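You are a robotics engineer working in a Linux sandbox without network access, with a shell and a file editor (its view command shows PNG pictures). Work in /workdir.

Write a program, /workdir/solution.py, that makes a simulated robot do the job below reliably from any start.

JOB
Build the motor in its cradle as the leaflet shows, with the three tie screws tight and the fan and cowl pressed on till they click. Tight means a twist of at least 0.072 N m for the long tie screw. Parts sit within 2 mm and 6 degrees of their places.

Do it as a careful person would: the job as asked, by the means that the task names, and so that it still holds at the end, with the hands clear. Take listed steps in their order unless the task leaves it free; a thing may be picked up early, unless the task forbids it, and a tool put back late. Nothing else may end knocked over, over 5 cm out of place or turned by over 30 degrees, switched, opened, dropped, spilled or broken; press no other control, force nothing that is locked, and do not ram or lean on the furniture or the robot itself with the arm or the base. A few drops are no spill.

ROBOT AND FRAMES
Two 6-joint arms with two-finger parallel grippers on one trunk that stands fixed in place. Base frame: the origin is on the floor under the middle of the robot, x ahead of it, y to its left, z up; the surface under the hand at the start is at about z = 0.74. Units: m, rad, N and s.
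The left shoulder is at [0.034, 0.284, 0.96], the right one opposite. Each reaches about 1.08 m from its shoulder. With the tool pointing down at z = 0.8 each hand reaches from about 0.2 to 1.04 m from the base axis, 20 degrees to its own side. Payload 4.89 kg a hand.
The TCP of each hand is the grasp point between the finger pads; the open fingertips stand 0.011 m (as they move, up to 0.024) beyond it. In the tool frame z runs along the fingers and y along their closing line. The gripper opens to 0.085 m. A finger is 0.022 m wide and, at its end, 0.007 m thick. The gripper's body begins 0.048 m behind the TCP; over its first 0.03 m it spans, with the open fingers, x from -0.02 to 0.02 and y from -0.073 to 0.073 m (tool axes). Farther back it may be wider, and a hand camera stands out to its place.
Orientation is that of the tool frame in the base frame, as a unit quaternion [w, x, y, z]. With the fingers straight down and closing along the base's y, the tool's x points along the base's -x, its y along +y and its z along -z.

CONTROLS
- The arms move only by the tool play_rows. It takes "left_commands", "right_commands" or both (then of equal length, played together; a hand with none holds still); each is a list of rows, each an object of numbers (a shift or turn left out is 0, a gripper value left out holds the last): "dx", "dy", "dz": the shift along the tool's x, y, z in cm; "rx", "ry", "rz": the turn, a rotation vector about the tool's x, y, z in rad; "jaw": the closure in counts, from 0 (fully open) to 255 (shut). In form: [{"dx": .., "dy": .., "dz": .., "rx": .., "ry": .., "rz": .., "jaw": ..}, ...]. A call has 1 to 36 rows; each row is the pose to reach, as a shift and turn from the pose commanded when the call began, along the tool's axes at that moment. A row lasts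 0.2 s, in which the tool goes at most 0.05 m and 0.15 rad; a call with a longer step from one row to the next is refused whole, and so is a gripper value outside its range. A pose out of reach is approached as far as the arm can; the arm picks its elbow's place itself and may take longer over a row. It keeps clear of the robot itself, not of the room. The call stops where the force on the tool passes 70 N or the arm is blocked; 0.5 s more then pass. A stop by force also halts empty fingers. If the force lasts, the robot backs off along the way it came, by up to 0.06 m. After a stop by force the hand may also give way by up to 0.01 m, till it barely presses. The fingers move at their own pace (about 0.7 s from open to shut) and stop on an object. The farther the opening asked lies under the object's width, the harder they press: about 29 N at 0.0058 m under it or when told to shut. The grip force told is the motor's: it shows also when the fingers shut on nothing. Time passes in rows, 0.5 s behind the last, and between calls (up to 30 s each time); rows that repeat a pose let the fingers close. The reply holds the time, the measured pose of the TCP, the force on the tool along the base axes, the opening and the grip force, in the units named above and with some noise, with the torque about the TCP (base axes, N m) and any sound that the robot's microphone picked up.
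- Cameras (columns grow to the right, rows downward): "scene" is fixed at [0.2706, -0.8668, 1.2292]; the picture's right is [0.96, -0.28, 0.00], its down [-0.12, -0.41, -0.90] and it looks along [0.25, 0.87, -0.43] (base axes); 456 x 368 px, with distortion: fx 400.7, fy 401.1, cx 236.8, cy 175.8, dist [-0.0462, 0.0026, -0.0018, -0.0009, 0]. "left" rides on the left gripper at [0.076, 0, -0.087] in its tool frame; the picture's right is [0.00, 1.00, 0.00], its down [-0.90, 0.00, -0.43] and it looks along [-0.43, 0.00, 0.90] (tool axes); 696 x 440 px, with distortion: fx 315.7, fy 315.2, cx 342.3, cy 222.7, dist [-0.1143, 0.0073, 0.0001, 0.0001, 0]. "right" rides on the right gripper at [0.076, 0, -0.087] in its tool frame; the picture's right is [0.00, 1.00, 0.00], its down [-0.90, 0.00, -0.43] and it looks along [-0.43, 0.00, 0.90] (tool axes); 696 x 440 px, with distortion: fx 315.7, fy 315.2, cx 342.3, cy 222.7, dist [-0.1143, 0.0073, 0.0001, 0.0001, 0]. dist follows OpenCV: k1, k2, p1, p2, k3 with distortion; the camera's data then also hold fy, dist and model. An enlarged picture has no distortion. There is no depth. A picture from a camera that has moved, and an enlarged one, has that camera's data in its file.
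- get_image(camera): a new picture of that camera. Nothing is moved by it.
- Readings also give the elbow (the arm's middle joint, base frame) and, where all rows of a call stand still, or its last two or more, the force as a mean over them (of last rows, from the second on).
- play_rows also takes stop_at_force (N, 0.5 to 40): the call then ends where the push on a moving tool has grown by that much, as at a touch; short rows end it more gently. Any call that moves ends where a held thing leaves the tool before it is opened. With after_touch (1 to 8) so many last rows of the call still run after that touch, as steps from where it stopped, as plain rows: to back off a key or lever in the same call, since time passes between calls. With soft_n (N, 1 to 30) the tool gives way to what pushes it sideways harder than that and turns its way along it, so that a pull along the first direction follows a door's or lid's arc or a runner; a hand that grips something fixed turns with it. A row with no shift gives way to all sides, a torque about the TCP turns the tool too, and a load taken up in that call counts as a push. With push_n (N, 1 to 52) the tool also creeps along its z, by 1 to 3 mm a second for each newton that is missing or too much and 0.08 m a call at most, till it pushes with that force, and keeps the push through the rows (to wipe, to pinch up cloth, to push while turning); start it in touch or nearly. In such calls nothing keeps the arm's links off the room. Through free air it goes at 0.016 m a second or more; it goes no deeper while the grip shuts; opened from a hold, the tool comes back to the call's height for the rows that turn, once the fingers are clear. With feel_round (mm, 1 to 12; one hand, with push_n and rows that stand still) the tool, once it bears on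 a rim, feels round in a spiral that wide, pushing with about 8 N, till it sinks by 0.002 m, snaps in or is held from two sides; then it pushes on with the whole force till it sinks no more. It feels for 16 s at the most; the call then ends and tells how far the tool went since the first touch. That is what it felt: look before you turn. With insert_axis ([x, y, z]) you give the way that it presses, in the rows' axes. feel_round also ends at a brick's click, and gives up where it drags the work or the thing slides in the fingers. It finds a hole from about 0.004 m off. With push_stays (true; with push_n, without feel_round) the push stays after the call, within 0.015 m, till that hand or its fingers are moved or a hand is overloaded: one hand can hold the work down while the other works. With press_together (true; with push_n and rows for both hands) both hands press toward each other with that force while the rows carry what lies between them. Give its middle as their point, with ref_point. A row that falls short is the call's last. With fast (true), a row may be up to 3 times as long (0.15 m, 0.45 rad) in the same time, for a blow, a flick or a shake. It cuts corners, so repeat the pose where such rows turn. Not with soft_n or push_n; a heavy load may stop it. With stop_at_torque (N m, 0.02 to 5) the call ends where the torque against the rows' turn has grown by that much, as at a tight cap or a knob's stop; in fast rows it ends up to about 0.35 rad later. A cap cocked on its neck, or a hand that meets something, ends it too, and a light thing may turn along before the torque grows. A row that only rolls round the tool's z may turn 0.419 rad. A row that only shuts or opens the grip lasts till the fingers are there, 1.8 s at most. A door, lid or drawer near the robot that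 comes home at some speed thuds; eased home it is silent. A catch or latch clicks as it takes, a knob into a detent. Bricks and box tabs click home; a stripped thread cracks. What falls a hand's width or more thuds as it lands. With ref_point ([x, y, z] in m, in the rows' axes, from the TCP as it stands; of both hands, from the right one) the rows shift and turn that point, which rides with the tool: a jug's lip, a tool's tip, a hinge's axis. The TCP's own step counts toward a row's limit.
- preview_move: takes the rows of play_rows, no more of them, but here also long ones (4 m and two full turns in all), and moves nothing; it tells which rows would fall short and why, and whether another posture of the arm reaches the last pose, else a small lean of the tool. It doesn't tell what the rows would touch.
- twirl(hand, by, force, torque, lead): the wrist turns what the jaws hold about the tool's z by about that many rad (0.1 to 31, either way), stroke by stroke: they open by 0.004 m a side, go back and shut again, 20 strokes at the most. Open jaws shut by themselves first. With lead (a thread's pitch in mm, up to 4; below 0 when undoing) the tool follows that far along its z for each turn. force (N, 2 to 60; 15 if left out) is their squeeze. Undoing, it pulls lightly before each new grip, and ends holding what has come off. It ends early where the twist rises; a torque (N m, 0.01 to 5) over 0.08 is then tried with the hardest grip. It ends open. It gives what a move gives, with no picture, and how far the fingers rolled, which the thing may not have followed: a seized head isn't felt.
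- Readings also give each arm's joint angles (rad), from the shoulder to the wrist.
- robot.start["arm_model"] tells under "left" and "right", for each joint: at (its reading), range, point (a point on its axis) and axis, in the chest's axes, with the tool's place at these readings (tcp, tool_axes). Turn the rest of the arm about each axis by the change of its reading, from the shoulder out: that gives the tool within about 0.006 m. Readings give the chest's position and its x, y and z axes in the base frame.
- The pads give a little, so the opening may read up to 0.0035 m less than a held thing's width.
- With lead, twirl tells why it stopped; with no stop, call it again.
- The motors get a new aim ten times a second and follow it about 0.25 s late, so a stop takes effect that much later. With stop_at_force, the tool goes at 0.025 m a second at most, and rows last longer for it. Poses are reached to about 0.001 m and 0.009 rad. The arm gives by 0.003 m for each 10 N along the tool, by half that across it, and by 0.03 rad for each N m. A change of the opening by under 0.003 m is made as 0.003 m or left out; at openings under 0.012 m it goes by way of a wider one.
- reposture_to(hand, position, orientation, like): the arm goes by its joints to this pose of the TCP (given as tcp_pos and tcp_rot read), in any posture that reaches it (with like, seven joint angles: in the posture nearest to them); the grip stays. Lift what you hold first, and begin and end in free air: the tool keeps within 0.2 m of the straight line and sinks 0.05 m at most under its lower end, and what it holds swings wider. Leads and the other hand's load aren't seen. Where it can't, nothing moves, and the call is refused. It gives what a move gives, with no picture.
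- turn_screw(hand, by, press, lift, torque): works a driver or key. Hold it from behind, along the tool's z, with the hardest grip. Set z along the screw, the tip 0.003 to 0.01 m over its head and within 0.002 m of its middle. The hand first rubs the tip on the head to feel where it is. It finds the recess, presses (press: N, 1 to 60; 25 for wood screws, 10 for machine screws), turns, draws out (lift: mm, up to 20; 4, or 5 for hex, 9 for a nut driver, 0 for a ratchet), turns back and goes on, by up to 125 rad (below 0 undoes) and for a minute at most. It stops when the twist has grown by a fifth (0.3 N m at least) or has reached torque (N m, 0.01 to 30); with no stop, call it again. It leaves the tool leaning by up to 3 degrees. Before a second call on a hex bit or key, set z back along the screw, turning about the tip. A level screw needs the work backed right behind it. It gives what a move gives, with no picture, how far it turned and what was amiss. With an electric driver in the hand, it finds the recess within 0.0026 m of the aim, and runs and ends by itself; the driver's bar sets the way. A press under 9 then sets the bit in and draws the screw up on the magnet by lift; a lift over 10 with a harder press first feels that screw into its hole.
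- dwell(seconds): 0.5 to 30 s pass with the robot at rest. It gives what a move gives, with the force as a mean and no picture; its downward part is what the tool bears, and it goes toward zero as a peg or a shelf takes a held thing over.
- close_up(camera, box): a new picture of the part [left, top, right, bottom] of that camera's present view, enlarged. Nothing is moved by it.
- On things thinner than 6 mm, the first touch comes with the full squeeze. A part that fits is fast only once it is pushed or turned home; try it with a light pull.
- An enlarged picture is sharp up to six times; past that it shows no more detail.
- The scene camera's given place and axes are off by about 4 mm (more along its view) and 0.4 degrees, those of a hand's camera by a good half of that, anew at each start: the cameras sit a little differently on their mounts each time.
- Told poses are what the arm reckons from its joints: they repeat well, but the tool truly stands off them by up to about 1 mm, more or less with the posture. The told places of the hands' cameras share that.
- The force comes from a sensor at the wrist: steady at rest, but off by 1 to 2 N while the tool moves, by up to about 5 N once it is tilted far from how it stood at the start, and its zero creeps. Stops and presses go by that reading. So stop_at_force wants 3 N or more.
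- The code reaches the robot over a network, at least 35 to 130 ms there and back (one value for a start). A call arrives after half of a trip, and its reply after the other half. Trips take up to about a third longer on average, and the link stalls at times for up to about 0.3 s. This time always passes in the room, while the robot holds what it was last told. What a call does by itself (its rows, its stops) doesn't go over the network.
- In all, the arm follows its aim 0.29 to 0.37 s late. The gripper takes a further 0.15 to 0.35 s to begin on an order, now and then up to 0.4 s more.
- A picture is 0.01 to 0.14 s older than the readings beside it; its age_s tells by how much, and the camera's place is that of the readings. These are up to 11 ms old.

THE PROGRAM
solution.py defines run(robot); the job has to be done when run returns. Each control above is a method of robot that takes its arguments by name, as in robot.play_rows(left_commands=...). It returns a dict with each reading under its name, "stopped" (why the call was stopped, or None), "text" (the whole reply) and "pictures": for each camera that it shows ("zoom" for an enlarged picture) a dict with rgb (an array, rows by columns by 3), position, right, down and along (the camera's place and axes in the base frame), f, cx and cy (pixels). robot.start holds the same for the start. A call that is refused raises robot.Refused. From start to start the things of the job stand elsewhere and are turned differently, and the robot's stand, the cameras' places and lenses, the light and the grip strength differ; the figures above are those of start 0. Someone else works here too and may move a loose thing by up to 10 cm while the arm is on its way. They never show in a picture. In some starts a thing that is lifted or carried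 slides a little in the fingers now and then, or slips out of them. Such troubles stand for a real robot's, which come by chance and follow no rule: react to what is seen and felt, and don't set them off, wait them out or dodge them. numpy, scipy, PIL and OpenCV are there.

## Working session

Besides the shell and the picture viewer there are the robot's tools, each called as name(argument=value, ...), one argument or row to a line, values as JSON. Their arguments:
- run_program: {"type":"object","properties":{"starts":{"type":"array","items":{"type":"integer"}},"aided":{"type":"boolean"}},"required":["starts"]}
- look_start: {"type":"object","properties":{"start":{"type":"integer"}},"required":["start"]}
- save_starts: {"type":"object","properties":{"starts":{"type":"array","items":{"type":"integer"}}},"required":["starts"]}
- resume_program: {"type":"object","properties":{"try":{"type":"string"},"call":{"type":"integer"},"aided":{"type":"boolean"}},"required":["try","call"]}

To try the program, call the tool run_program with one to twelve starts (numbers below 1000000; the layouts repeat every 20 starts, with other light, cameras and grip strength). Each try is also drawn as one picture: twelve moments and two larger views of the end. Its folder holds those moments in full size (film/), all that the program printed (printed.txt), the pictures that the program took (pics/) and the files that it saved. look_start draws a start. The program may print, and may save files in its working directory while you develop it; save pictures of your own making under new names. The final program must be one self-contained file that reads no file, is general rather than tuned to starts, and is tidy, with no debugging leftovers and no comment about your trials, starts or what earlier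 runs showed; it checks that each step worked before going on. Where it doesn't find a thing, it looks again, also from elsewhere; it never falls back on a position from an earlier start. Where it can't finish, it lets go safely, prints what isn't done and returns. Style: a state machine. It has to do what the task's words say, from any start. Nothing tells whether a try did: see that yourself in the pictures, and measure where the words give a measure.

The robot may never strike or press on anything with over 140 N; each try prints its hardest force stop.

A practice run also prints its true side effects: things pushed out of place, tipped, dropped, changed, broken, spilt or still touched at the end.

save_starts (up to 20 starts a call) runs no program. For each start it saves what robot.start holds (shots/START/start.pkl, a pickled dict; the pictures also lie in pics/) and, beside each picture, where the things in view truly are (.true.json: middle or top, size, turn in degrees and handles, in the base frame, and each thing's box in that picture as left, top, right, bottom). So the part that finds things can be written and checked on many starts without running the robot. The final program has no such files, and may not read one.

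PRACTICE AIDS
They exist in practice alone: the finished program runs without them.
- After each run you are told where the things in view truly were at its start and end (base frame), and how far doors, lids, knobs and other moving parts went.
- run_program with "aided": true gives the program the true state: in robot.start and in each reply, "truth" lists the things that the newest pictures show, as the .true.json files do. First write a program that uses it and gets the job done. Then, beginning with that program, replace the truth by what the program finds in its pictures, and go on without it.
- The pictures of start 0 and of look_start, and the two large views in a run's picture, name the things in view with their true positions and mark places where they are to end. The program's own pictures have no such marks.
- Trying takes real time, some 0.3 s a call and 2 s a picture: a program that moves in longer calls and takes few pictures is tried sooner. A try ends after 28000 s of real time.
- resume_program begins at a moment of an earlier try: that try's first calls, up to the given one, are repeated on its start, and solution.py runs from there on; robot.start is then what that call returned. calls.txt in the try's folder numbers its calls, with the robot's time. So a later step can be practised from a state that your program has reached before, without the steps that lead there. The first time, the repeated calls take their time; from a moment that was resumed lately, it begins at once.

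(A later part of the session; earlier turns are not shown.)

```bash
cd /workdir; cat src/c_vision.py
```

```text
# -------------------------------------------------------------------- vision

def brightness_slopes(image):
    return [cv2.Sobel(image, cv2.CV_32F, *way, scale=1 / 8) for way in ((1, 0), (0, 1))]


def hidden(points, eye, solids):
    """Which points are behind one of the solids."""
    behind = np.zeros(len(points), bool)
    for shape, pose in solids:
        behind |= shape.hides(pose.local(points), pose.local(eye))
    return behind


class View:
    """An undistorted picture with its camera's pose and its brightness slopes."""

    def __init__(self, picture, mount=None, tint=None):
        rgb = np.ascontiguousarray(picture["rgb"])
        self.f, self.cx, self.cy = picture["f"], picture["cx"], picture["cy"]
        axes = np.column_stack([picture["right"], picture["down"], picture["along"]])
        self.told = Pose(picture["position"], Rotation.from_matrix(axes).as_matrix())
        self.camera = self.told * mount if mount else self.told
        self.image = cv2.GaussianBlur(rgb.astype(np.float32), (0, 0), 1.1)
        self.size = np.array(rgb.shape[1::-1])
        self.dx, self.dy = brightness_slopes(self.image)
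        self.grain = max(0.35, float(np.percentile(np.linalg.norm(self.dx, axis=2), 30)) * 1.3)
        self.tint, self.maps, self.blockers = tint, None, []

    def edge_maps(self):
        if self.maps is None:
            self.maps = direction_maps(self.dx / self.grain, self.dy / self.grain)
        return self.maps

    def pixels(self):
        return np.stack(np.meshgrid(*(np.arange(float(size)) for size in self.size)), -1)

    def table_colour(self):
        grid = np.stack(np.meshgrid(*np.linspace(*WORK_AREA, 60).T, [TABLE]), -1).reshape(-1, 3)
        uv = self.project(grid)
        return np.median(self.read(self.image, uv[self.inside(uv)]), axis=0)

    def strangeness(self, uv):
        """How far the colours of pixels are from the table's, in light or shade; from 1 on it counts."""
        shade = np.log((self.read(self.image, uv) + 8) / (self.tint + 8))
        return np.maximum(np.std(shade, axis=-1) / 0.065, -shade.mean(-1) / 0.9)

    def shows(self, uv, solids):
        """Which pixels one of the solids covers."""
        return hidden(self.camera.p + self.rays(uv).reshape(-1, 3), self.camera.p, solids).reshape(uv.shape[:-1])

    def covered(self, solids, margin):
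        """A mask of the solids, with a margin of that many pixels."""
        mask = np.uint8(self.shows(self.pixels()[::2, ::2], solids))
        return cv2.resize(cv2.dilate(mask, np.ones((margin + 1,) * 2, np.uint8)), tuple(self.size)) > 0

    def marked(self, solids, margin):
        """A picture that is 1 on unknown things, -1 on the bare table and 0 on the known solids."""
        strange = np.clip(2 * self.strangeness(self.pixels()) - 2, -1, 1)
        return np.float32(strange * ~self.covered(solids + self.blockers, margin))

    def project(self, points):
        local = self.camera.local(points)
        depth = np.maximum(local[..., 2:], 1e-3)
        return local[..., :2] / depth * self.f + [self.cx, self.cy]

    def rays(self, uv):
        flat = (np.asarray(uv, float) - [self.cx, self.cy]) / self.f
        return np.concatenate([flat, np.ones_like(flat[..., :1])], -1) @ self.camera.R.T

    def on_level(self, uv, level):
        rays = self.rays(uv)
        return self.camera.p + rays * (level - self.camera.p[2]) / np.minimum(rays[..., 2:], -0.05)

    def inside(self, uv, margin=3):
        return np.all((uv >= margin) & (uv < self.size - margin), axis=-1)

    def scale(self, point):
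        """Pixels to the metre at a point."""
        return self.f / max(self.camera.local(point)[2], 0.02)

    @staticmethod
    def read(image, uv):
        uv = np.asarray(uv, np.float32)
        flat = uv.reshape(-1, 2)
        padded = np.pad(flat, ((0, -len(flat) % 1024), (0, 0))).reshape(-1, 1024, 2)
        values = cv2.remap(image, padded, None, cv2.INTER_LINEAR, borderMode=cv2.BORDER_REPLICATE)
        return values.reshape(-1, *image.shape[2:])[:len(flat)].reshape(*uv.shape[:-1], *image.shape[2:])

    def slopes(self, uv, normal):
        """The slopes of the colours across and along an edge, in units of the grain."""
        dx, dy = self.read(self.dx, uv), self.read(self.dy, uv)
        nx, ny = normal[..., :1], normal[..., 1:]
        return (dx * nx + dy * ny) / self.grain, (dy * nx - dx * ny) / self.grain


class Outline:
    """The edge points of a shape that a view shows, with their normals in the picture."""

    def __init__(self, view, shape, pose, blockers=(), spacing=5):
        eye = view.camera.p
        points, tangents, self.tags = shape.edges(pose.local(eye), spacing / view.scale(pose.at(shape.middle)))
        world = pose.at(points)
        uv = view.project(world)
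        along = view.project(world + tangents @ pose.R.T * 1e-4) - uv
        keep = view.inside(uv) & ~shape.hides(points, pose.local(eye))
        keep &= ~hidden(world, eye, [*blockers, *view.blockers])
        along = unit(along[keep])
        self.points, self.uv, self.tags = points[keep], uv[keep], self.tags[keep]
        self.normal = np.column_stack([-along[:, 1], along[:, 0]])


def edge_worth(across, along):
    """Between 0 and 1: how much the slopes look like an edge of the wanted direction."""
    across, along = np.sum(across ** 2, axis=-1), np.sum(along ** 2, axis=-1)
    return np.maximum(across - 3 * along, 0) / (across + along + 12)


def nearest_edges(view, uv, normal, reach):
    """For each point the offset of the best edge within reach along its normal, and its weight."""
    steps = np.arange(-np.ceil(reach) - 1, np.ceil(reach) + 1.5, 0.5 if reach < 5 else 1.0)
    tangent = np.column_stack([normal[:, 1], -normal[:, 0]])
    line = uv[:, None] + steps[:, None] * normal[:, None]
    band = line[None] + np.array([-1.5, 0, 1.5])[:, None, None, None] * tangent[None, :, None]
    across, along = (slope.mean(0) for slope in view.slopes(band, normal[None, :, None]))
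    strength, worth = np.linalg.norm(across, axis=-1), edge_worth(across, along)
    before, here, after = strength[:, :-2], strength[:, 1:-1], strength[:, 2:]
    merit = (here > before) * (here >= after) * worth[:, 1:-1] * here ** 0.3
    merit *= np.exp(-(steps[1:-1] / reach) ** 2 * 1.5)
    rows, best = np.arange(len(uv)), merit.argmax(1)
    before, here, after = before[rows, best], here[rows, best], after[rows, best]
    between = 0.5 * (after - before) / np.maximum(2 * here - before - after, 1e-6)
    offset = steps[1:-1][best] + np.clip(between, -0.5, 0.5) * (steps[1] - steps[0])
    return offset, worth[rows, best + 1] * (merit[rows, best] > 0)


def edge_equations(view, outline, pose, reach):
    """Weighted equations of the edge offsets, in shifts and turns of the thing."""
    world = pose.at(outline.points)
    offset, weight = nearest_edges(view, view.project(world), outline.normal, reach)
    local = view.camera.local(world)
    gain = np.column_stack([outline.normal, -np.sum(outline.normal * local[:, :2], 1) / local[:, 2]])
    outward = gain @ view.camera.R.T
    weight = weight / (1 + (offset / max(0.4 * reach, 0.8)) ** 2) ** 2
    return np.hstack([outward, np.cross(world - pose.p, outward)]), offset * local[:, 2] / view.f, weight


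def direction_maps(dx, dy, count=12):
    """For each of count directions, a picture of how well thin edges of that normal show."""
    xx, xy, yy = np.sum(dx * dx, 2), np.sum(dx * dy, 2), np.sum(dy * dy, 2)
    whole, maps = xx + yy, []
    for angle in np.arange(count) * np.pi / count:
        cos, sin = np.float32(np.cos(angle)), np.float32(np.sin(angle))
        across = cos * cos * xx + 2 * cos * sin * xy + sin * sin * yy
        around = cv2.blur(across, (7, 7))
        maps.append(np.maximum(4 * across - 3 * whole, 0) / (0.7 * whole + 0.6 * around + 12))
    return np.array(maps)


def slide_scores(maps, uv, normal, reach):
    """The mean edge worth of an outline for each shift within reach (columns, rows)."""
    reach = np.asarray(reach, int)
    bins = np.round(np.arctan2(normal[:, 1], normal[:, 0]) / np.pi * len(maps)).astype(int) % len(maps)
    scores = np.zeros(2 * reach[::-1] + 1, np.float32)
    size = np.array(maps.shape[:0:-1])
    for point, k in zip(np.round(uv).astype(int), bins):
        low, high = np.maximum(point - reach, 0), np.minimum(point + reach + 1, size)
        if np.all(high > low):
            a, b = low - point + reach, high - point + reach
            scores[a[1]:b[1], a[0]:b[0]] += maps[k, low[1]:high[1], low[0]:high[0]]
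    return scores / max(len(uv), 1)


def peaks(scores, count, apart):
    """The best local maxima as (score, column, row)."""
    rows, columns = np.nonzero(scores >= cv2.dilate(scores, np.ones((2 * apart + 1,) * 2, np.uint8)))
    order = np.argsort(-scores[rows, columns])[:count]
    return [(float(scores[rows[k], columns[k]]), columns[k], rows[k]) for k in order]


class Fit:
    """A pose measured in a view: how well its edges show, and how firmly they fix the pose."""

    def __init__(self, pose, score=0.0, firmness=None):
        self.pose, self.score = pose, score
        self.firmness = np.zeros((6, 6)) if firmness is None else firmness


def slack(shift, angles, axes=np.eye(3), lever=(0, 0, 0)):
    """How far a pose may be off: mm along the axes, degrees about them round a pivot lever behind its foot."""
    effect = np.block([[axes, np.cross(axes.T, lever).T], [np.zeros((3, 3)), axes]])
    return effect @ np.diag(np.r_[np.multiply(shift, MM), np.multiply(angles, DEG)] ** 2) @ effect.T


def refine(views, shape, guess, spread, blockers=(), reaches=(6, 4, 3, 2, 1.5)):
    """Pulls a shape onto the edges near it in some views, as far as the slack in spread lets it."""
    pose, prior = guess, np.linalg.inv(spread)
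    for reach in reaches:
        outlines = [Outline(view, shape, pose, blockers) for view in views]
        if min(len(outline.uv) for outline in outlines) < 12:
            return Fit(pose)
        equations = [edge_equations(view, outline, pose, reach) for view, outline in zip(views, outlines)]
        effect, offset, weight = map(np.concatenate, zip(*equations))
        weight = weight * min(1.0, 60 / len(weight)) / (0.15 * MM) ** 2
        firmness = effect.T @ (effect * weight[:, None])
        away = np.r_[pose.p - guess.p, turn_vector(pose.R @ guess.R.T)]
        step = np.linalg.solve(firmness + prior, effect.T @ (offset * weight) - prior @ away)
        pose = Pose(pose.p + step[:3], turn(step[3:]) @ pose.R)
    edges = [nearest_edges(view, view.project(pose.at(outline.points)), outline.normal, 2)
             for view, outline in zip(views, outlines)]
    return Fit(pose, min(np.mean(worth * np.exp(-(offset / 1.3) ** 2)) for offset, worth in edges), firmness)


def match(view, shape, guess, spread, blockers=(), reach=4 * MM, variants=None, tries=3):
    """The best fit of a shape within reach of a guess, or of any variant of the guess."""
    found = []
    for start in variants or [guess]:
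        outline = Outline(view, shape, start, blockers, spacing=7)
        if len(outline.uv) < 10:
            continue
        middle = start.at(outline.points.mean(0))
        pixels = int(min(reach * view.scale(middle), 150)) + 1
        scores = slide_scores(view.edge_maps(), outline.uv, outline.normal, (pixels, pixels))
        slope = (view.project(middle + np.eye(3) * 1e-4) - view.project(middle)).T / 1e-4
        loose = spread[:3, :3] @ slope.T
        for score, column, row in peaks(cv2.GaussianBlur(scores, (0, 0), 1.0), tries, 3):
            shift = loose @ np.linalg.solve(slope @ loose, [column - pixels, row - pixels])
            found.append((score, start.moved(shift)))
    found.sort(key=lambda item: -item[0])
    fits = [refine([view], shape, pose, spread, blockers) for _, pose in found[:tries]]
    return max(fits, key=lambda fit: fit.score, default=Fit(guess))


def solve_mount(views, fits, start):
    """How the camera truly sits on its hand, and where the thing is that all views show."""
    spread = np.array([2.5 * MM, 2.5 * MM, 5 * MM] + [0.005] * 3 + [0.01, 0.01, 1 * MM] + [0.002, 0.002, 0.2])
    wobble = np.diag(np.square([0.25 * MM] * 3 + [0.002] * 3))
    matrix, pull = np.diag(1 / spread ** 2), np.zeros(12)
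    for view, fit in zip(views, fits):
        pose = view.told * view.camera.inverse() * fit.pose
        axes, lever = view.told.R, np.cross(np.eye(3), pose.p - view.told.p).T
        effect = np.hstack([-np.block([[axes, lever @ axes], [np.zeros((3, 3)), axes]]), np.eye(6)])
        weight = np.linalg.inv(np.linalg.inv(fit.firmness + np.eye(6)) + wobble)
        matrix += effect.T @ weight @ effect
        pull += effect.T @ weight @ np.r_[pose.p - start.p, turn_vector(pose.R @ start.R.T)]
    found = np.linalg.solve(matrix, pull)
    return Pose(found[:3], turn(found[3:6])), Pose(start.p + found[6:9], yawed(start.yaw + found[11]))


def calibrated(views, shape, start):
    """The camera's mount and the pose of a thing on the table; and how many of the views agree with them."""
    mount, pose = Pose(), start
    for depths, reach in ((range(-12, 13, 3), 12 * MM), ((-2, 0, 2), 3 * MM)):
        fits = []
        for view in views:
            view.camera = view.told * mount
            variants = [pose.moved(unit(pose.p - view.camera.p) * depth * MM) for depth in depths]
            fits.append(match(view, shape, pose, slack((3, 3, 3), (0.3, 0.3, 3)), (), reach, variants, tries=5))
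        sure = [k for k, fit in enumerate(fits) if fit.score > 0.5]
        mount, pose = solve_mount([views[k] for k in sure], [fits[k] for k in sure], Pose(start.p, pose.R))
    return mount, pose, len(sure)


def standing(shape, pose):
    """The stand of a thing that waits at a pose, as a list of solids."""
    return [(shape.stand, Pose(pose.p - UP * shape.sunk))] if shape.stand else []


def apartness(view, shape, pose):
    """Two shares: how well the thing covers the table, and how much bare table is round it."""
    solids = [(shape, pose)] + standing(shape, pose)
    corners = view.project(np.vstack([solid.hull(place) for solid, place in solids]))
    pitch = (shape.stand or shape).radius / 14 * view.scale(pose.p)
    uv = np.stack(np.meshgrid(*(np.arange(a - 7 * pitch, b + 7 * pitch, pitch)
                                for a, b in zip(corners.min(0), corners.max(0)))), -1)
    away = cv2.distanceTransform(np.uint8(~view.shows(uv, solids)), cv2.DIST_L2, 3)
    seen, strange = view.inside(uv) & ~view.shows(uv, view.blockers), view.strangeness(uv)
    body, halo = away == 0, (away > 2.5) & (away < 4.5)
    cover = np.sum(body & seen & (strange > (0.8 if shape.stand else 1.2))) / max(body.sum(), 1)
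    return cover, np.mean((strange[halo & seen] < 1.4).tolist() or [0])


def sightings(view, shape, table, count=4):
    """Fits of a waiting thing at the places of a view where its top rings show best."""
    level = table + shape.sunk
    corners = view.on_level([[0, 0], [view.size[0], 0], view.size, [0, view.size[1]]], level + shape.rings[0][3])
    low, high = np.maximum(corners[:, :2].min(0), WORK_AREA[0]), np.minimum(corners[:, :2].max(0), WORK_AREA[1])
    if np.any(high - low < 20 * MM):
        return []
    pitch = max(np.sqrt(np.prod(high - low)) / 500, min(shape.radius / 10, 1.25 * MM))
    grid = np.stack(np.meshgrid(*(np.arange(a, b, pitch) for a, b in zip(low, high))), -1)
    scores, planes = 0, {}
    for _, _, radius, z, _, _ in shape.rings[:shape.top]:
        key = round(z / (2 * MM))
        if key not in planes:
            flat = view.read(view.image, view.project(np.dstack([grid, np.full(grid.shape[:2], level + z)])))
            planes[key] = direction_maps(*brightness_slopes(flat / view.grain))
        angles = np.arange(24) * np.pi / 12
        normal, half = np.column_stack([np.cos(angles), np.sin(angles)]), np.array(grid.shape[1::-1]) // 2
        scores = scores + slide_scores(planes[key], half + normal * radius / pitch, normal, half)
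    fits = []
    for _, column, row in peaks(cv2.GaussianBlur(scores, (0, 0), 0.7), count, 6):
        guess = Pose([*(low + pitch * np.array([column, row])), level])
        fits.append(match(view, shape, guess, slack((2, 2, 0.5), (0.1, 0.1, 3)), standing(shape, guess),
                          reach=3 * MM, variants=shape.turns(guess), tries=2))
    return fits


def changes(before, after, table):
    """How much each pixel of a view differs from an earlier view from the same place; from 1 on it counts."""
    uv, near = after.pixels(), np.ones((3, 3), np.uint8)
    new = np.log(after.image + 30)
    old = np.log(before.read(before.image, before.project(after.on_level(uv, table + 30 * MM))) + 30)
    old += np.median(new - old, axis=(0, 1))
    light = np.maximum(new - cv2.dilate(old, near), cv2.erode(old, near) - new).max(-1)
    colour = np.min([np.std(new - np.roll(old, shift, (0, 1)), axis=-1) for shift in product((-1, 0, 1), repeat=2)], 0)
    change = np.maximum(colour / 0.03, light / 0.12)
    return change * (after.strangeness(uv) > 0.6) * ~after.covered(before.blockers, 12)


def patches(change, count=4):
    """The weightiest connected parts of a change, each as a mask."""
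    total, labels = cv2.connectedComponents(cv2.dilate(np.uint8(change > 1), np.ones((5, 5), np.uint8)))
    weights = np.bincount(labels.ravel(), np.clip(change - 1, 0, 1.5).ravel())
    return [(labels == k) & (change > 1) for k in np.argsort(-weights)[:count] if weights[k] > 20]


def overlap(view, shape, pose, patch, blockers):
    """The share that a patch and the part of a thing that shows have in common."""
    uv = view.pixels()[::5, ::5]
    body, patch = view.shows(uv, [(shape, pose)]), patch[::5, ::5]
    points = view.camera.p + view.rays(uv[body]) * view.camera.local(pose.at(shape.middle))[2]
    body[body] = patch[body] | ~hidden(points, view.camera.p, blockers)
    return np.sum(body & patch) / max(np.sum(body | patch), 1)


def hunt(view, shape, patch, levels, blockers, count=6):
    """The likeliest poses of a thing that rests in any way on one of the levels, where the view shows a patch."""
    middle = np.argwhere(patch).mean(0)[::-1]
    shrink = min(80 / max(shape.height, 2 * shape.radius) / view.scale(view.on_level(middle, levels[0])), 1)
    small, weight = (cv2.resize(image, None, fx=shrink, fy=shrink, interpolation=cv2.INTER_AREA)
                     for image in (view.image, np.float32(patch)))
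    maps = direction_maps(*brightness_slopes(cv2.GaussianBlur(small, (0, 0), 0.8) / view.grain))
    maps = np.array([cv2.GaussianBlur(one, (0, 0), 0.8) for one in maps])
    maps *= 0.3 + 0.7 * cv2.dilate(weight, np.ones((5, 5), np.uint8))
    found, total, reach = [], 1500, np.array([36, 36])
    for level, k in product(levels, range(total // (1 + shape.reversible))):
        axes = yawed(2.4 * k) @ turn([0, np.arccos(1 - (2 * k + 1) / total), 0])
        height = level + shape.resting(axes)
        outline = Outline(view, shape, Pose(view.on_level(middle, height) - axes @ shape.middle, axes), (), 4 / shrink)
        scores = slide_scores(maps, (outline.uv + 0.5) * shrink - 0.5, outline.normal, reach)
        shift = (cv2.minMaxLoc(scores)[3] - reach) / shrink
        found.append(Fit(Pose(view.on_level(middle + shift, height) - axes @ shape.middle, axes),
                         scores.max() * np.sqrt(len(outline.uv))))
    found = sorted(found, key=lambda fit: -fit.score)[:200]
    found.sort(key=lambda fit: -fit.score * overlap(view, shape, fit.pose, patch, blockers))
    fits = []
    while found and len(fits) < count:
        guess = found[0].pose
        found = [fit for fit in found
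                 if fit.pose.R[:, 2] @ guess.R[:, 2] < np.cos(12 * DEG) or norm(fit.pose.p - guess.p) > 20 * MM]
        spread = slack((3, 3, 3), (5, 5, 5), lever=-guess.R @ shape.middle)
        fit = match(view, shape, guess, spread, blockers, 3 * MM, shape.turns(guess), tries=2)
        fits.append(refine([view], shape, fit.pose, spread, blockers))
        fits[-1].score *= np.sqrt(overlap(view, shape, fits[-1].pose, patch, blockers))
    return [fit.pose for fit in sorted(fits, key=lambda fit: -fit.score)[:4]]


def lying(marks, shape, levels, floor):
    """The pose of a slender thing, at about one of the levels, whose silhouette is most like what some views mark.

    marks: views, each with a picture that is 1 on the thing, -1 beside it and 0 where that can't be told.
    floor: tells for points how high the things under them are.
    The pose is bred from many guesses, each a middle and an axis.
    """
    heights = np.r_[-0.04, np.linspace(0.01, 0.98, 48), 1.04] * shape.height
    radii = np.array([max([tube[3] for tube in shape.tubes if tube[4] < z < tube[5]] + [2 * MM]) for z in heights])
    along, across = heights - shape.height / 2, np.outer(radii, [-1.15, -0.8, -0.4, 0, 0.4, 0.8, 1.15])
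    balance, weights = np.average(along, weights=radii ** 2), np.outer(radii / radii.sum(), [-1, 1, 1, 1, 1, 1, -1]) / 7
    across[:, [0, -1]] += [-1.2 * MM, 1.2 * MM]                  # the outermost samples are to fall beside it,
    weights[[0, -1]] = -0.005                                    # and the first and last ones beyond its ends

    def worth(middles, axes):
        spines = middles[:, None] + along[:, None] * axes[:, None]
        sunk = floor(spines[:, 2::5]) + radii[2::5] - spines[:, 2::5, 2]
        total = -np.abs(sunk.max(1)) / 0.15
        for view, mark in marks:
            sides = np.cross(axes, unit(middles - view.camera.p))
            points = spines[:, :, None] + across[..., None] * unit(sides)[:, None, None]
            alike = np.sum(view.read(np.pad(mark[1:-1, 1:-1], 1), view.project(points)) * weights, axis=(1, 2))
            total += alike * np.linalg.norm(sides, axis=1) / len(marks)
        return total

    chance, count = np.random.default_rng(0), 6000
    axes = unit(chance.normal(size=(count, 3)) * [1, 1, 0.2])
    spots = np.vstack([view.on_level(chance.choice(np.argwhere(mark >= mark.max()), 200)[:, ::-1], level)
                       for view, mark in marks for level in levels])
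    middles = np.resize(spots, (count, 3)) + UP * chance.uniform(0, 1.3 * shape.radius, (count, 1))
    middles += axes * chance.uniform(-0.4, 0.4, (count, 1)) * shape.height
    for spread in np.geomspace(0.1, 0.003, 24):
        best = np.tile(np.argsort((middles + axes * balance)[:, 2] / 0.4 - worth(middles, axes))[:40], 25)
        steps = chance.normal(size=(3, len(best), 3)) * spread * (np.arange(len(best)) >= 40)[:, None]
        middles = middles[best] + (steps[0] * 0.3 + axes[best] * steps[1, :, :1]) * shape.height
        axes = unit(axes[best] + steps[2]) * np.where(np.arange(len(best)) < 850, 1, -1)[:, None]
    pose = Pose(middles[0], yawed(np.arctan2(axes[0, 1], axes[0, 0])) @ turn([0, np.arccos(axes[0, 2]), 0]))
    return Fit(pose * Pose(-shape.middle), worth(middles[:1], axes[:1])[0])


def confirmed(first, second, shape, pose, blockers):
    """The best fit in two views of a thing that the first of them shows as if at a pose."""
    ray = unit(pose.at(shape.middle) - first.camera.p)
    hinge = unit(np.cross(ray, pose.R[:, 2]))
    variants = [swung(pose, shape.middle, turn(hinge * angle * DEG) @ pose.R[:, 2]).moved(ray * depth * MM)
                for angle in range(-18, 19, 3) for depth in range(-16, 17, 8)]
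    spread = slack((1, 1, 5), (3, 3, 3), swing(UP, -ray), -pose.R @ shape.middle)
    fit = match(second, shape, pose, spread, blockers, 3 * MM, variants, tries=4)
    return refine([first, second], shape, fit.pose, spread, blockers, (10, 8, 6, 4, 3, 2))


def corners(mask):
    """The pixels at the corners of the box round a mask."""
    return np.array([[x, y] for x in (columns.min(), columns.max()) for y in (rows.min(), rows.max())])
```

```bash
cd /workdir; cat src/b_shape.py src/b_table.py; cat dev/ex.py; python3 dev/sl.py runs/043_start8 | tail -80
```

```text
# -------------------------------------------------------------------- shapes

class Shape:
    """The edges and solids of a thing, given in mm about its axis, z up from its foot.

    Its first top rings show from above.  It looks the same after a turn by period degrees (0: by any turn).
    It waits on the table, or in a stand: a shape whose own foot is sunk below the thing's.
    With lobes, its rings swell by these shares twice and four times a turn.
    A fit of it can be trusted from the score sure on.  A reversible one is the same upside down.
    """

    def __init__(self, name, radius=0, height=0, top=0, period=0, stand=None, sunk=0, lobes=(0, 0), sure=0.4,
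                 reversible=False):
        self.sure, self.reversible = sure, reversible
        self.name, self.radius, self.height, self.lobes = name, radius * MM, height * MM, lobes
        self.top, self.period, self.stand, self.sunk = top, period * DEG, stand, sunk * MM
        self.middle, self.slender = UP * self.height / 2, height > 3 * radius
        self.rings, self.lines, self.walls, self.tubes, self.boxes = [], [], [], [], []

    @staticmethod
    def spots(at):
        """The axis itself, or the places (distance, first angle, count) evenly round it."""
        if at is None:
            return [(0.0, 0.0)]
        distance, first, count = at
        angles = first * DEG + np.arange(count) * 2 * np.pi / count
        return list(zip(distance * np.cos(angles), distance * np.sin(angles)))

    def ring(self, *radius_heights, at=None, arc=(0, 360)):
        for radius, z in radius_heights:
            for x, y in self.spots(at):
                phase = np.arctan2(y, x)
                self.rings.append((x * MM, y * MM, radius * MM, z * MM, phase + arc[0] * DEG, phase + arc[1] * DEG))
        return self

    def line(self, *corners, count=1):
        """A chain of straight edges, repeated count times round the axis."""
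        for k in range(count):
            chain = np.array(corners, float) * MM @ yawed(2 * np.pi * k / count).T
            self.lines += zip(chain[:-1], chain[1:])
        return self

    def tube(self, inner, outer, foot, top, at=None, wall=True):
        """A solid that hides what is behind it; with wall, its contour is an edge."""
        for x, y in self.spots(at):
            self.tubes.append(np.array([x, y, inner, outer, foot, top]) * MM)
            if wall:
                self.wall((outer, foot), (outer, top), at=(np.hypot(x, y), np.arctan2(y, x) / DEG, 1))
        return self

    def wall(self, lower, upper, at=None):
        for x, y in self.spots(at):
            self.walls.append(np.array([x, y, *lower, *upper]) * MM)
        return self

    def box(self, low, high, count=1):
        for k in range(count):
            self.boxes.append((np.array(low) * MM, np.array(high) * MM, yawed(2 * np.pi * k / count)))
        return self

    def hull(self, pose):
        """Points that span the thing at a pose."""
        return pose.at([[x, y, z] for x, y in self.spots((self.radius, 0, 12))
                        for z in np.linspace(0, self.height, 2 + int(self.height / 0.03))])

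    def resting(self, axes):
        """How high its middle is over a level that it rests on with these axes."""
        up = axes[2]
        return -min(up @ ([x, y, z] - self.middle) - outer * norm(up[:2])
                    for x, y, _, outer, *ends in self.tubes for z in ends)

    def turns(self, pose):
        """The pose with every yaw that needs a try of its own."""
        count = max(1, round(self.period / (3 * DEG)))
        return [Pose(pose.p, pose.R @ yawed(self.period * (k - count // 2) / count)) for k in range(count)]

    def rim(self, angles):
        swell = 1 + self.lobes[0] * np.cos(2 * angles) + self.lobes[1] * np.cos(4 * angles)
        return np.column_stack([swell * np.cos(angles), swell * np.sin(angles), 0 * angles])

    def edges(self, eye, spacing):
        """Points along all edges as seen from eye, their directions and their edges' numbers."""
        points, tangents = [], []
        for x, y, radius, z, first, last in self.rings:
            count = int((last - first) * max(radius / spacing, 2.6))
            angles = first + (np.arange(count) + 0.5) / count * (last - first)
            rim = self.rim(angles)
            points.append(radius * rim + [x, y, z])
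            tangents.append(unit(self.rim(angles + 1e-3) - rim))
        lines = list(self.lines)
        for x, y, r0, z0, r1, z1 in self.walls:
            away = np.hypot(eye[0] - x, eye[1] - y)
            graze = (r0 + (eye[2] - z0) * (r1 - r0) / (z1 - z0)) / max(away, 1e-6)
            for side in (-1, 1) if abs(graze) < 0.8 else ():
                angle = np.arctan2(eye[1] - y, eye[0] - x) + side * np.arccos(graze)
                cos, sin = np.cos(angle), np.sin(angle)
                lines.append((np.array([x + r0 * cos, y + r0 * sin, z0]), np.array([x + r1 * cos, y + r1 * sin, z1])))
        for start, end in lines:
            seen = norm(np.cross(end - start, unit(start - eye)))
            count = max(1, int(seen / spacing))
            points.append(start + np.outer((np.arange(count) + 0.5) / count, end - start))
            tangents.append(np.tile(unit(end - start), (count, 1)))
        tags = np.repeat(np.arange(len(points)), [len(p) for p in points])
        return np.vstack(points), np.vstack(tangents), tags

    def hides(self, points, eye, skin=0.35 * MM):
        """Which points have one of the solids between themselves and the eye."""
        ray = unit(eye - points) + 1e-9
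        flat = np.sum(ray[:, :2] ** 2, 1)
        hidden = np.zeros(len(points), bool)

        def crossings(offset, radius):
            middle = -np.sum(offset * ray[:, :2], 1) / flat
            half = np.sqrt(np.maximum(middle ** 2 - (np.sum(offset ** 2, 1) - radius ** 2) / flat, 0))
            return middle - half, middle + half

        for x, y, inner, outer, foot, top in self.tubes:
            low, high = (foot + skin - points[:, 2]) / ray[:, 2], (top - skin - points[:, 2]) / ray[:, 2]
            enter, leave = crossings(points[:, :2] - [x, y], outer - skin)
            enter = np.maximum(np.maximum(enter, np.minimum(low, high)), 0)
            leave = np.minimum(leave, np.maximum(low, high))
            depth = np.maximum(leave - enter, 0)
            if inner:
                first, last = crossings(points[:, :2] - [x, y], inner + skin)
                depth -= np.maximum(np.minimum(leave, last) - np.maximum(enter, first), 0)
            hidden |= depth > skin
        for low, high, axes in self.boxes:
            start, way = points @ axes, ray @ axes + 1e-9
            a, b = (low + skin - start) / way, (high - skin - start) / way
            hidden |= np.maximum(a, b).min(1) - np.maximum(np.minimum(a, b).max(1), 0) > skin
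        return hidden


BOSSES, PINS = (38, 0, 3), (38, 60, 3)        # where the screws and the cradle's pins stand

FAR_SIDE = (Shape("room left to the leaflet and what else stands behind the work")
            .box((660, -700, 0), (900, 700, 100)).box((700, -700, 0), (900, 700, 160))
            .box((740, -700, 0), (900, 700, 215)).box((780, -700, 0), (900, 700, 270)))
PLATE = (Shape("cradle's plate", 80, 6)
         .box((-56, -61, 0), (56, 61, 6)).tube(0, 5, 6, 10, at=(69, 48, 2)).tube(0, 5, 6, 10, at=(69, 132, 2)))
STAND = Shape("rotor stand", 26, 42).box((-17, -17, 0), (17, 17, 42)).box((-15, -29, 0), (15, 29, 4))
RACK = Shape("screw rack", 22, 36).box((-14, -15, 0), (14, 15, 36)).box((-13, -28, 0), (13, 28, 4))
HOLDER = (Shape("screwdriver holder", 19, 74, sure=0.3)
          .ring((4.2, 74)).line((13, -11, 74), (13, 11, 74), count=4)
          .box((-13, -13, 0), (13, 13, 74)).box((-12, -25, 0), (12, 25, 4)))
CRADLE = (Shape("cradle", 46, 46, top=2, period=120, stand=PLATE)
          .ring((45.7, 33.4), (26.25, 33.6)).tube(26, 46, 6, 34)
          .ring((3.15, 43.3), (1, 45.7), at=PINS).tube(0, 3.15, 34, 43.3, at=PINS))
FLANGE = (Shape("flange", 46, 24, top=4, period=120)
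          .ring((45.55, 9.8), (30.35, 14), (14.05, 22), (5.5, 15), (16.1, 21.8), (6.48, 16), (13.05, 21), (29.2, 12.8))
          .ring((46, 4.5), (32.05, 10.3))
          .ring((5.85, 23.8), (4.8, 24), (2.6, 21.7), at=BOSSES).ring((3.65, 9.6), at=PINS)
          .tube(5.5, 46, 4, 10).tube(29.2, 32, 10, 13.8, wall=False).tube(5.5, 16.4, 10, 16, wall=False)
          .tube(13.1, 16.4, 10, 22).tube(3.6, 6.1, 10, 24, at=BOSSES))
BEARING = (Shape("bearing", 13, 8, top=3, reversible=True)
           .ring((12.5, 8), (10.92, 8), (7.18, 8), (5.6, 8), (12.94, 0.4)).tube(5.1, 13, 0, 8))
STATOR = (Shape("stator", 29, 66, top=2, reversible=True)
          .ring((25.85, 65.6), (28.8, 65), (29, 61.2), (29, 0.1), (26.2, 60.5), (29, 4.8), (25.85, 0.4))
          .tube(26, 29, 0, 66).tube(16, 26, 12, 54, wall=False))
ROTOR = (Shape("rotor", 15.5, 130, top=2, stand=STAND, sunk=5, sure=0.3)
         .ring((13.6, 75.5), (14.5, 74), (14.6, 71.5), (3.2, 130), (4.45, 128.3), (4.5, 123.6), (6.8, 88.5))
         .ring((15.3, 45), (14, 41.5), (3.8, 0.3)).tube(0, 4, 0.3, 30).tube(0, 5, 30, 41.5)
         .tube(0, 15.4, 45, 70).tube(0, 14.3, 41.5, 75.5, wall=False).tube(0, 7, 75.5, 88.5)
         .tube(0, 4.95, 88.5, 97.5).tube(0, 4.5, 97.5, 128.3))
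SHIELD = (Shape("end shield", 44, 37, top=4, period=120)
          .ring((5.45, 36.8), (22.76, 30.05), (24.67, 30.05), (17.0, 36.7), (25.7, 29))
          .ring((2.56, 25.4), at=BOSSES).ring((5.88, 26), at=BOSSES, arc=(-47, 47))
          .line((42, 4.3, 26), (21.8, 23.2, 26), count=3).line((42, -4.3, 26), (21.8, -23.2, 26), count=3)
          .ring((30.6, 16), (29, 19.6), (13.7, 20.2), (7, 25.6)).ring((5.4, 0), (2.6, 0), at=BOSSES)
          .tube(5.4, 17.2, 26, 37).tube(22.7, 25.8, 26, 29.6, wall=False).tube(13.2, 32, 20, 26, wall=False)
          .tube(29.2, 32, 16, 20, wall=False).tube(2.6, 6, 0, 26, at=BOSSES)
          .box((20, -13, 20), (33, 13, 26), count=3))
SCREW = (Shape("tie screw", 4.5, 67, top=2, stand=RACK, sunk=3, sure=0.24)
         .ring((3.25, 67), (4.35, 65.9), (4.4, 62.5), (2.2, 0.4)).tube(0, 4.4, 62.5, 66.5).tube(0, 2.4, 0.4, 62.5))
SEAL = (Shape("seal", 10, 9, top=3, reversible=True)
        .ring((10, 8.15), (9.2, 9), (5.46, 9), (4.64, 8.15), (10, 0.8), (4.64, 0.85)).tube(4.7, 10, 0, 9))
FAN = (Shape("fan", 23, 13, top=3, period=45)
       .ring((22.96, 1.8), (8, 12.85), (4.63, 13)).tube(4.7, 8, 0, 13, wall=False).tube(4.7, 23, 0, 1.8, wall=False)
       .line((8, 0.8, 12), (22.8, 0.8, 12), (22.8, -0.8, 12), (8, -0.8, 12), count=8)
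       .box((8, -0.8, 0), (22.8, 0.8, 12), count=8))
COWL = (Shape("cowl", 29, 40, top=4, period=45)
        .ring((23.96, 40), (20.88, 39.9), (19.14, 39.9), (15.87, 39.9), (14.13, 39.9), (10.85, 39.9), (29, 0))
        .line((6, 0.8, 39.9), (24, 0.8, 39.9), count=8).line((6, -0.8, 39.9), (24, -0.8, 39.9), count=8)
        .tube(0, 29, 0, 36).tube(0, 27, 36, 39.9, wall=False))
DRIVER = (Shape("screwdriver", 17, 206, top=1, period=180, stand=HOLDER, sunk=2, lobes=(0.027, -0.045),
                sure=0.35)
          .ring((15.8, 200), (15.8, 190), (12, 128), (12.3, 108))
          .tube(0, 2.9, 8, 100).tube(0, 11.3, 102, 135, wall=False).tube(0, 15, 135, 204, wall=False))


def fingertip_reach(opening):
    """How far the fingertips stand beyond the TCP."""
    return float(np.interp(opening / MM, [0, 10, 18, 28, 38, 52, 65, 85],
                           [23.9, 24.0, 24.1, 23.6, 22.5, 20.2, 17.3, 10.7])) * MM


def fingers(opening):
    """The two fingers and the palm in the tool frame, a little larger than they are."""
    inner, tip = opening / 2 / MM - 0.5, fingertip_reach(opening) / MM + 1
    return (Shape("fingers").box((-12, inner, tip - 39), (12, inner + 9, tip), count=2)
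            .box((-12, inner, tip - 39), (12, inner + 16, tip - 6), count=2)
            .box((-21, inner, -60), (21, 74, tip - 38), count=2).box((-20, -45, -90), (20, 45, -50)))
"""loads the pickles that log.py saves for examine"""
import sys, pickle as _pk, glob
sys.path.insert(0, '/workdir/dev')
for _f in sorted(glob.glob('/workdir/src/[a-z]_*.py')): exec(compile(open(_f).read(), _f, 'exec'))
def _vset(s, d):
    pic = dict(d['pic']); pic['rgb'] = cv2.imdecode(pic['rgb'], 1); s.__init__(pic, None, d['tint']); s.rgb = pic['rgb']; s.camera = d['camera']; s.opening = d['opening']; s.tool = d['tool']; s.blockers = [(fingers(s.opening), Pose(*s.tool))]
View.__setstate__ = _vset
class _U(_pk.Unpickler):
    def persistent_load(s, i): return {'shape': globals().get, 'class': globals().get, 'step': STEPS.__getitem__, 'grasp': [g for s in STEPS for g in (s.top, *s.sides)].__getitem__, 'robot': lambda _: None}[i[0]](i[1])
def load(f): return _U(open(f, 'rb')).load()
def overlay(v, shape, pose, blockers=()):
    im = v.rgb[:, :, ::-1].copy()
    for u, w in Outline(v, shape, pose, blockers, spacing=6).uv: cv2.circle(im, (int(round(u)), int(round(w))), 1, (0, 0, 255), -1)
    return cv2.resize(im, (696, 440))
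def truth_of(r):
    th = r['truth']; th = th['things'] if isinstance(th, dict) else th
    return [t for t in th if t['name'].split()[-1] == r['shape'].name.split()[-1]]
np.set_printoptions(precision=3, suppress=True, linewidth=200)Traceback (most recent call last):
  File "/workdir/dev/sl.py", line 4, in <module>
    run=glob.glob('/workdir/runs/'+sys.argv[1])[0]; a=sys.argv[2] if len(sys.argv)>2 else '=='; b=sys.argv[3] if len(sys.argv)>3 else None
        ~~~~~~~~~~~~~~~~~~~~~~~~~~~~~~~~~~~~~~~^^^
IndexError: list index out of range
```

```bash
cd /workdir; python3 dev/sl.py 043_start8 | tail -120 | cut -c1-260 | head -75; ls runs/043_start8 | grep -E '^m0(2[6-9]|3[0-5])'
```

```text
[survey 0] [calibrate 12]
[choose flange 41] [sight 42] m001 cradle .83 [locate 45] m002 flange .74 m003 flange .72 [grip 49] [carry 53] m004 flange .69 m005 flange .69 [insert 55] #57 (455.1 24.4 69.9) w32.8 STOP T:flange (455 25 43) y-90 t0 [check 59] m006 flange .73
[choose bearing 62] [sight 63] m007 flange .78 [locate 66] m008 bearing .77 d(0.9 1.7 -0.0) m009 bearing .81 [grip 70] [carry 74] m010 bearing .76 m011 bearing .76 [insert 76] #79 (455.9 24.1 77.3) w26.0 STOP T:bearing (455 25 54) y-106 t0 [press 81] #85 (455.
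[choose stator 89] [sight 90] m013 flange .75 [locate 93] m014 stator .67 d(1.9 -0.2 0.1) m015 stator .63 [grip 97] [carry 101] !! INJECT stator 0.4 !! the stator has slipped out of the fingers; trying again [search 103] change m016 [735] exam m017 0.30 at (58
[choose stator 113] [sight 114] m018 flange .75 [locate 118] astray left 0 y-88 l0 at (581.8 92.8 30.2) tilt 90 truth off [ 1 -1  1] t90 y-10 [grip 120] [present 124] [offer 126] m019 stator .64 d(-2.8 -1.1 -1.1) [locate 134] astray right top y-22 l0 at (346.2
[choose rotor 155] [sight 157] m023 stator .57 [locate 160] m024 rotor .62 m025 rotor .64 [grip 164] [carry 168] !! INJECT rotor 0.5 !! the rotor has slipped out of the fingers; trying again [search 170] m026 rotor .10 d(2.2 2.1 0.1) change m027 [1713, 19] exa
[choose rotor 187] [sight 188] m029 stator .63 d(-1.3 1.1 0.1) [locate 192] astray left 0 y-98 l0 at (469.5 126.7 17.1) tilt 98 truth off [  2  11 -10] t69 y-16 [grip 194] [present 198] [offer 200] m030 rotor .32 d(0.4 3.7 -5.0) [locate 208] astray right top y
m026_search_rotor.jpg
m026_search_rotor.pkl
m027_change.jpg
m028_examine.pkl
m028_examine_rotor.jpg
m029_sight_stator.jpg
m029_sight_stator.pkl
m030_offer_rotor.jpg
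m030_offer_rotor.pkl
m031_carry_rotor.jpg
m031_carry_rotor.pkl
m032_carry_rotor.jpg
m032_carry_rotor.pkl
m033_carry_rotor.jpg
m033_carry_rotor.pkl
m034_carry_rotor.jpg
m034_carry_rotor.pkl
m035_carry_stator.jpg
m035_carry_stator.pkl
```

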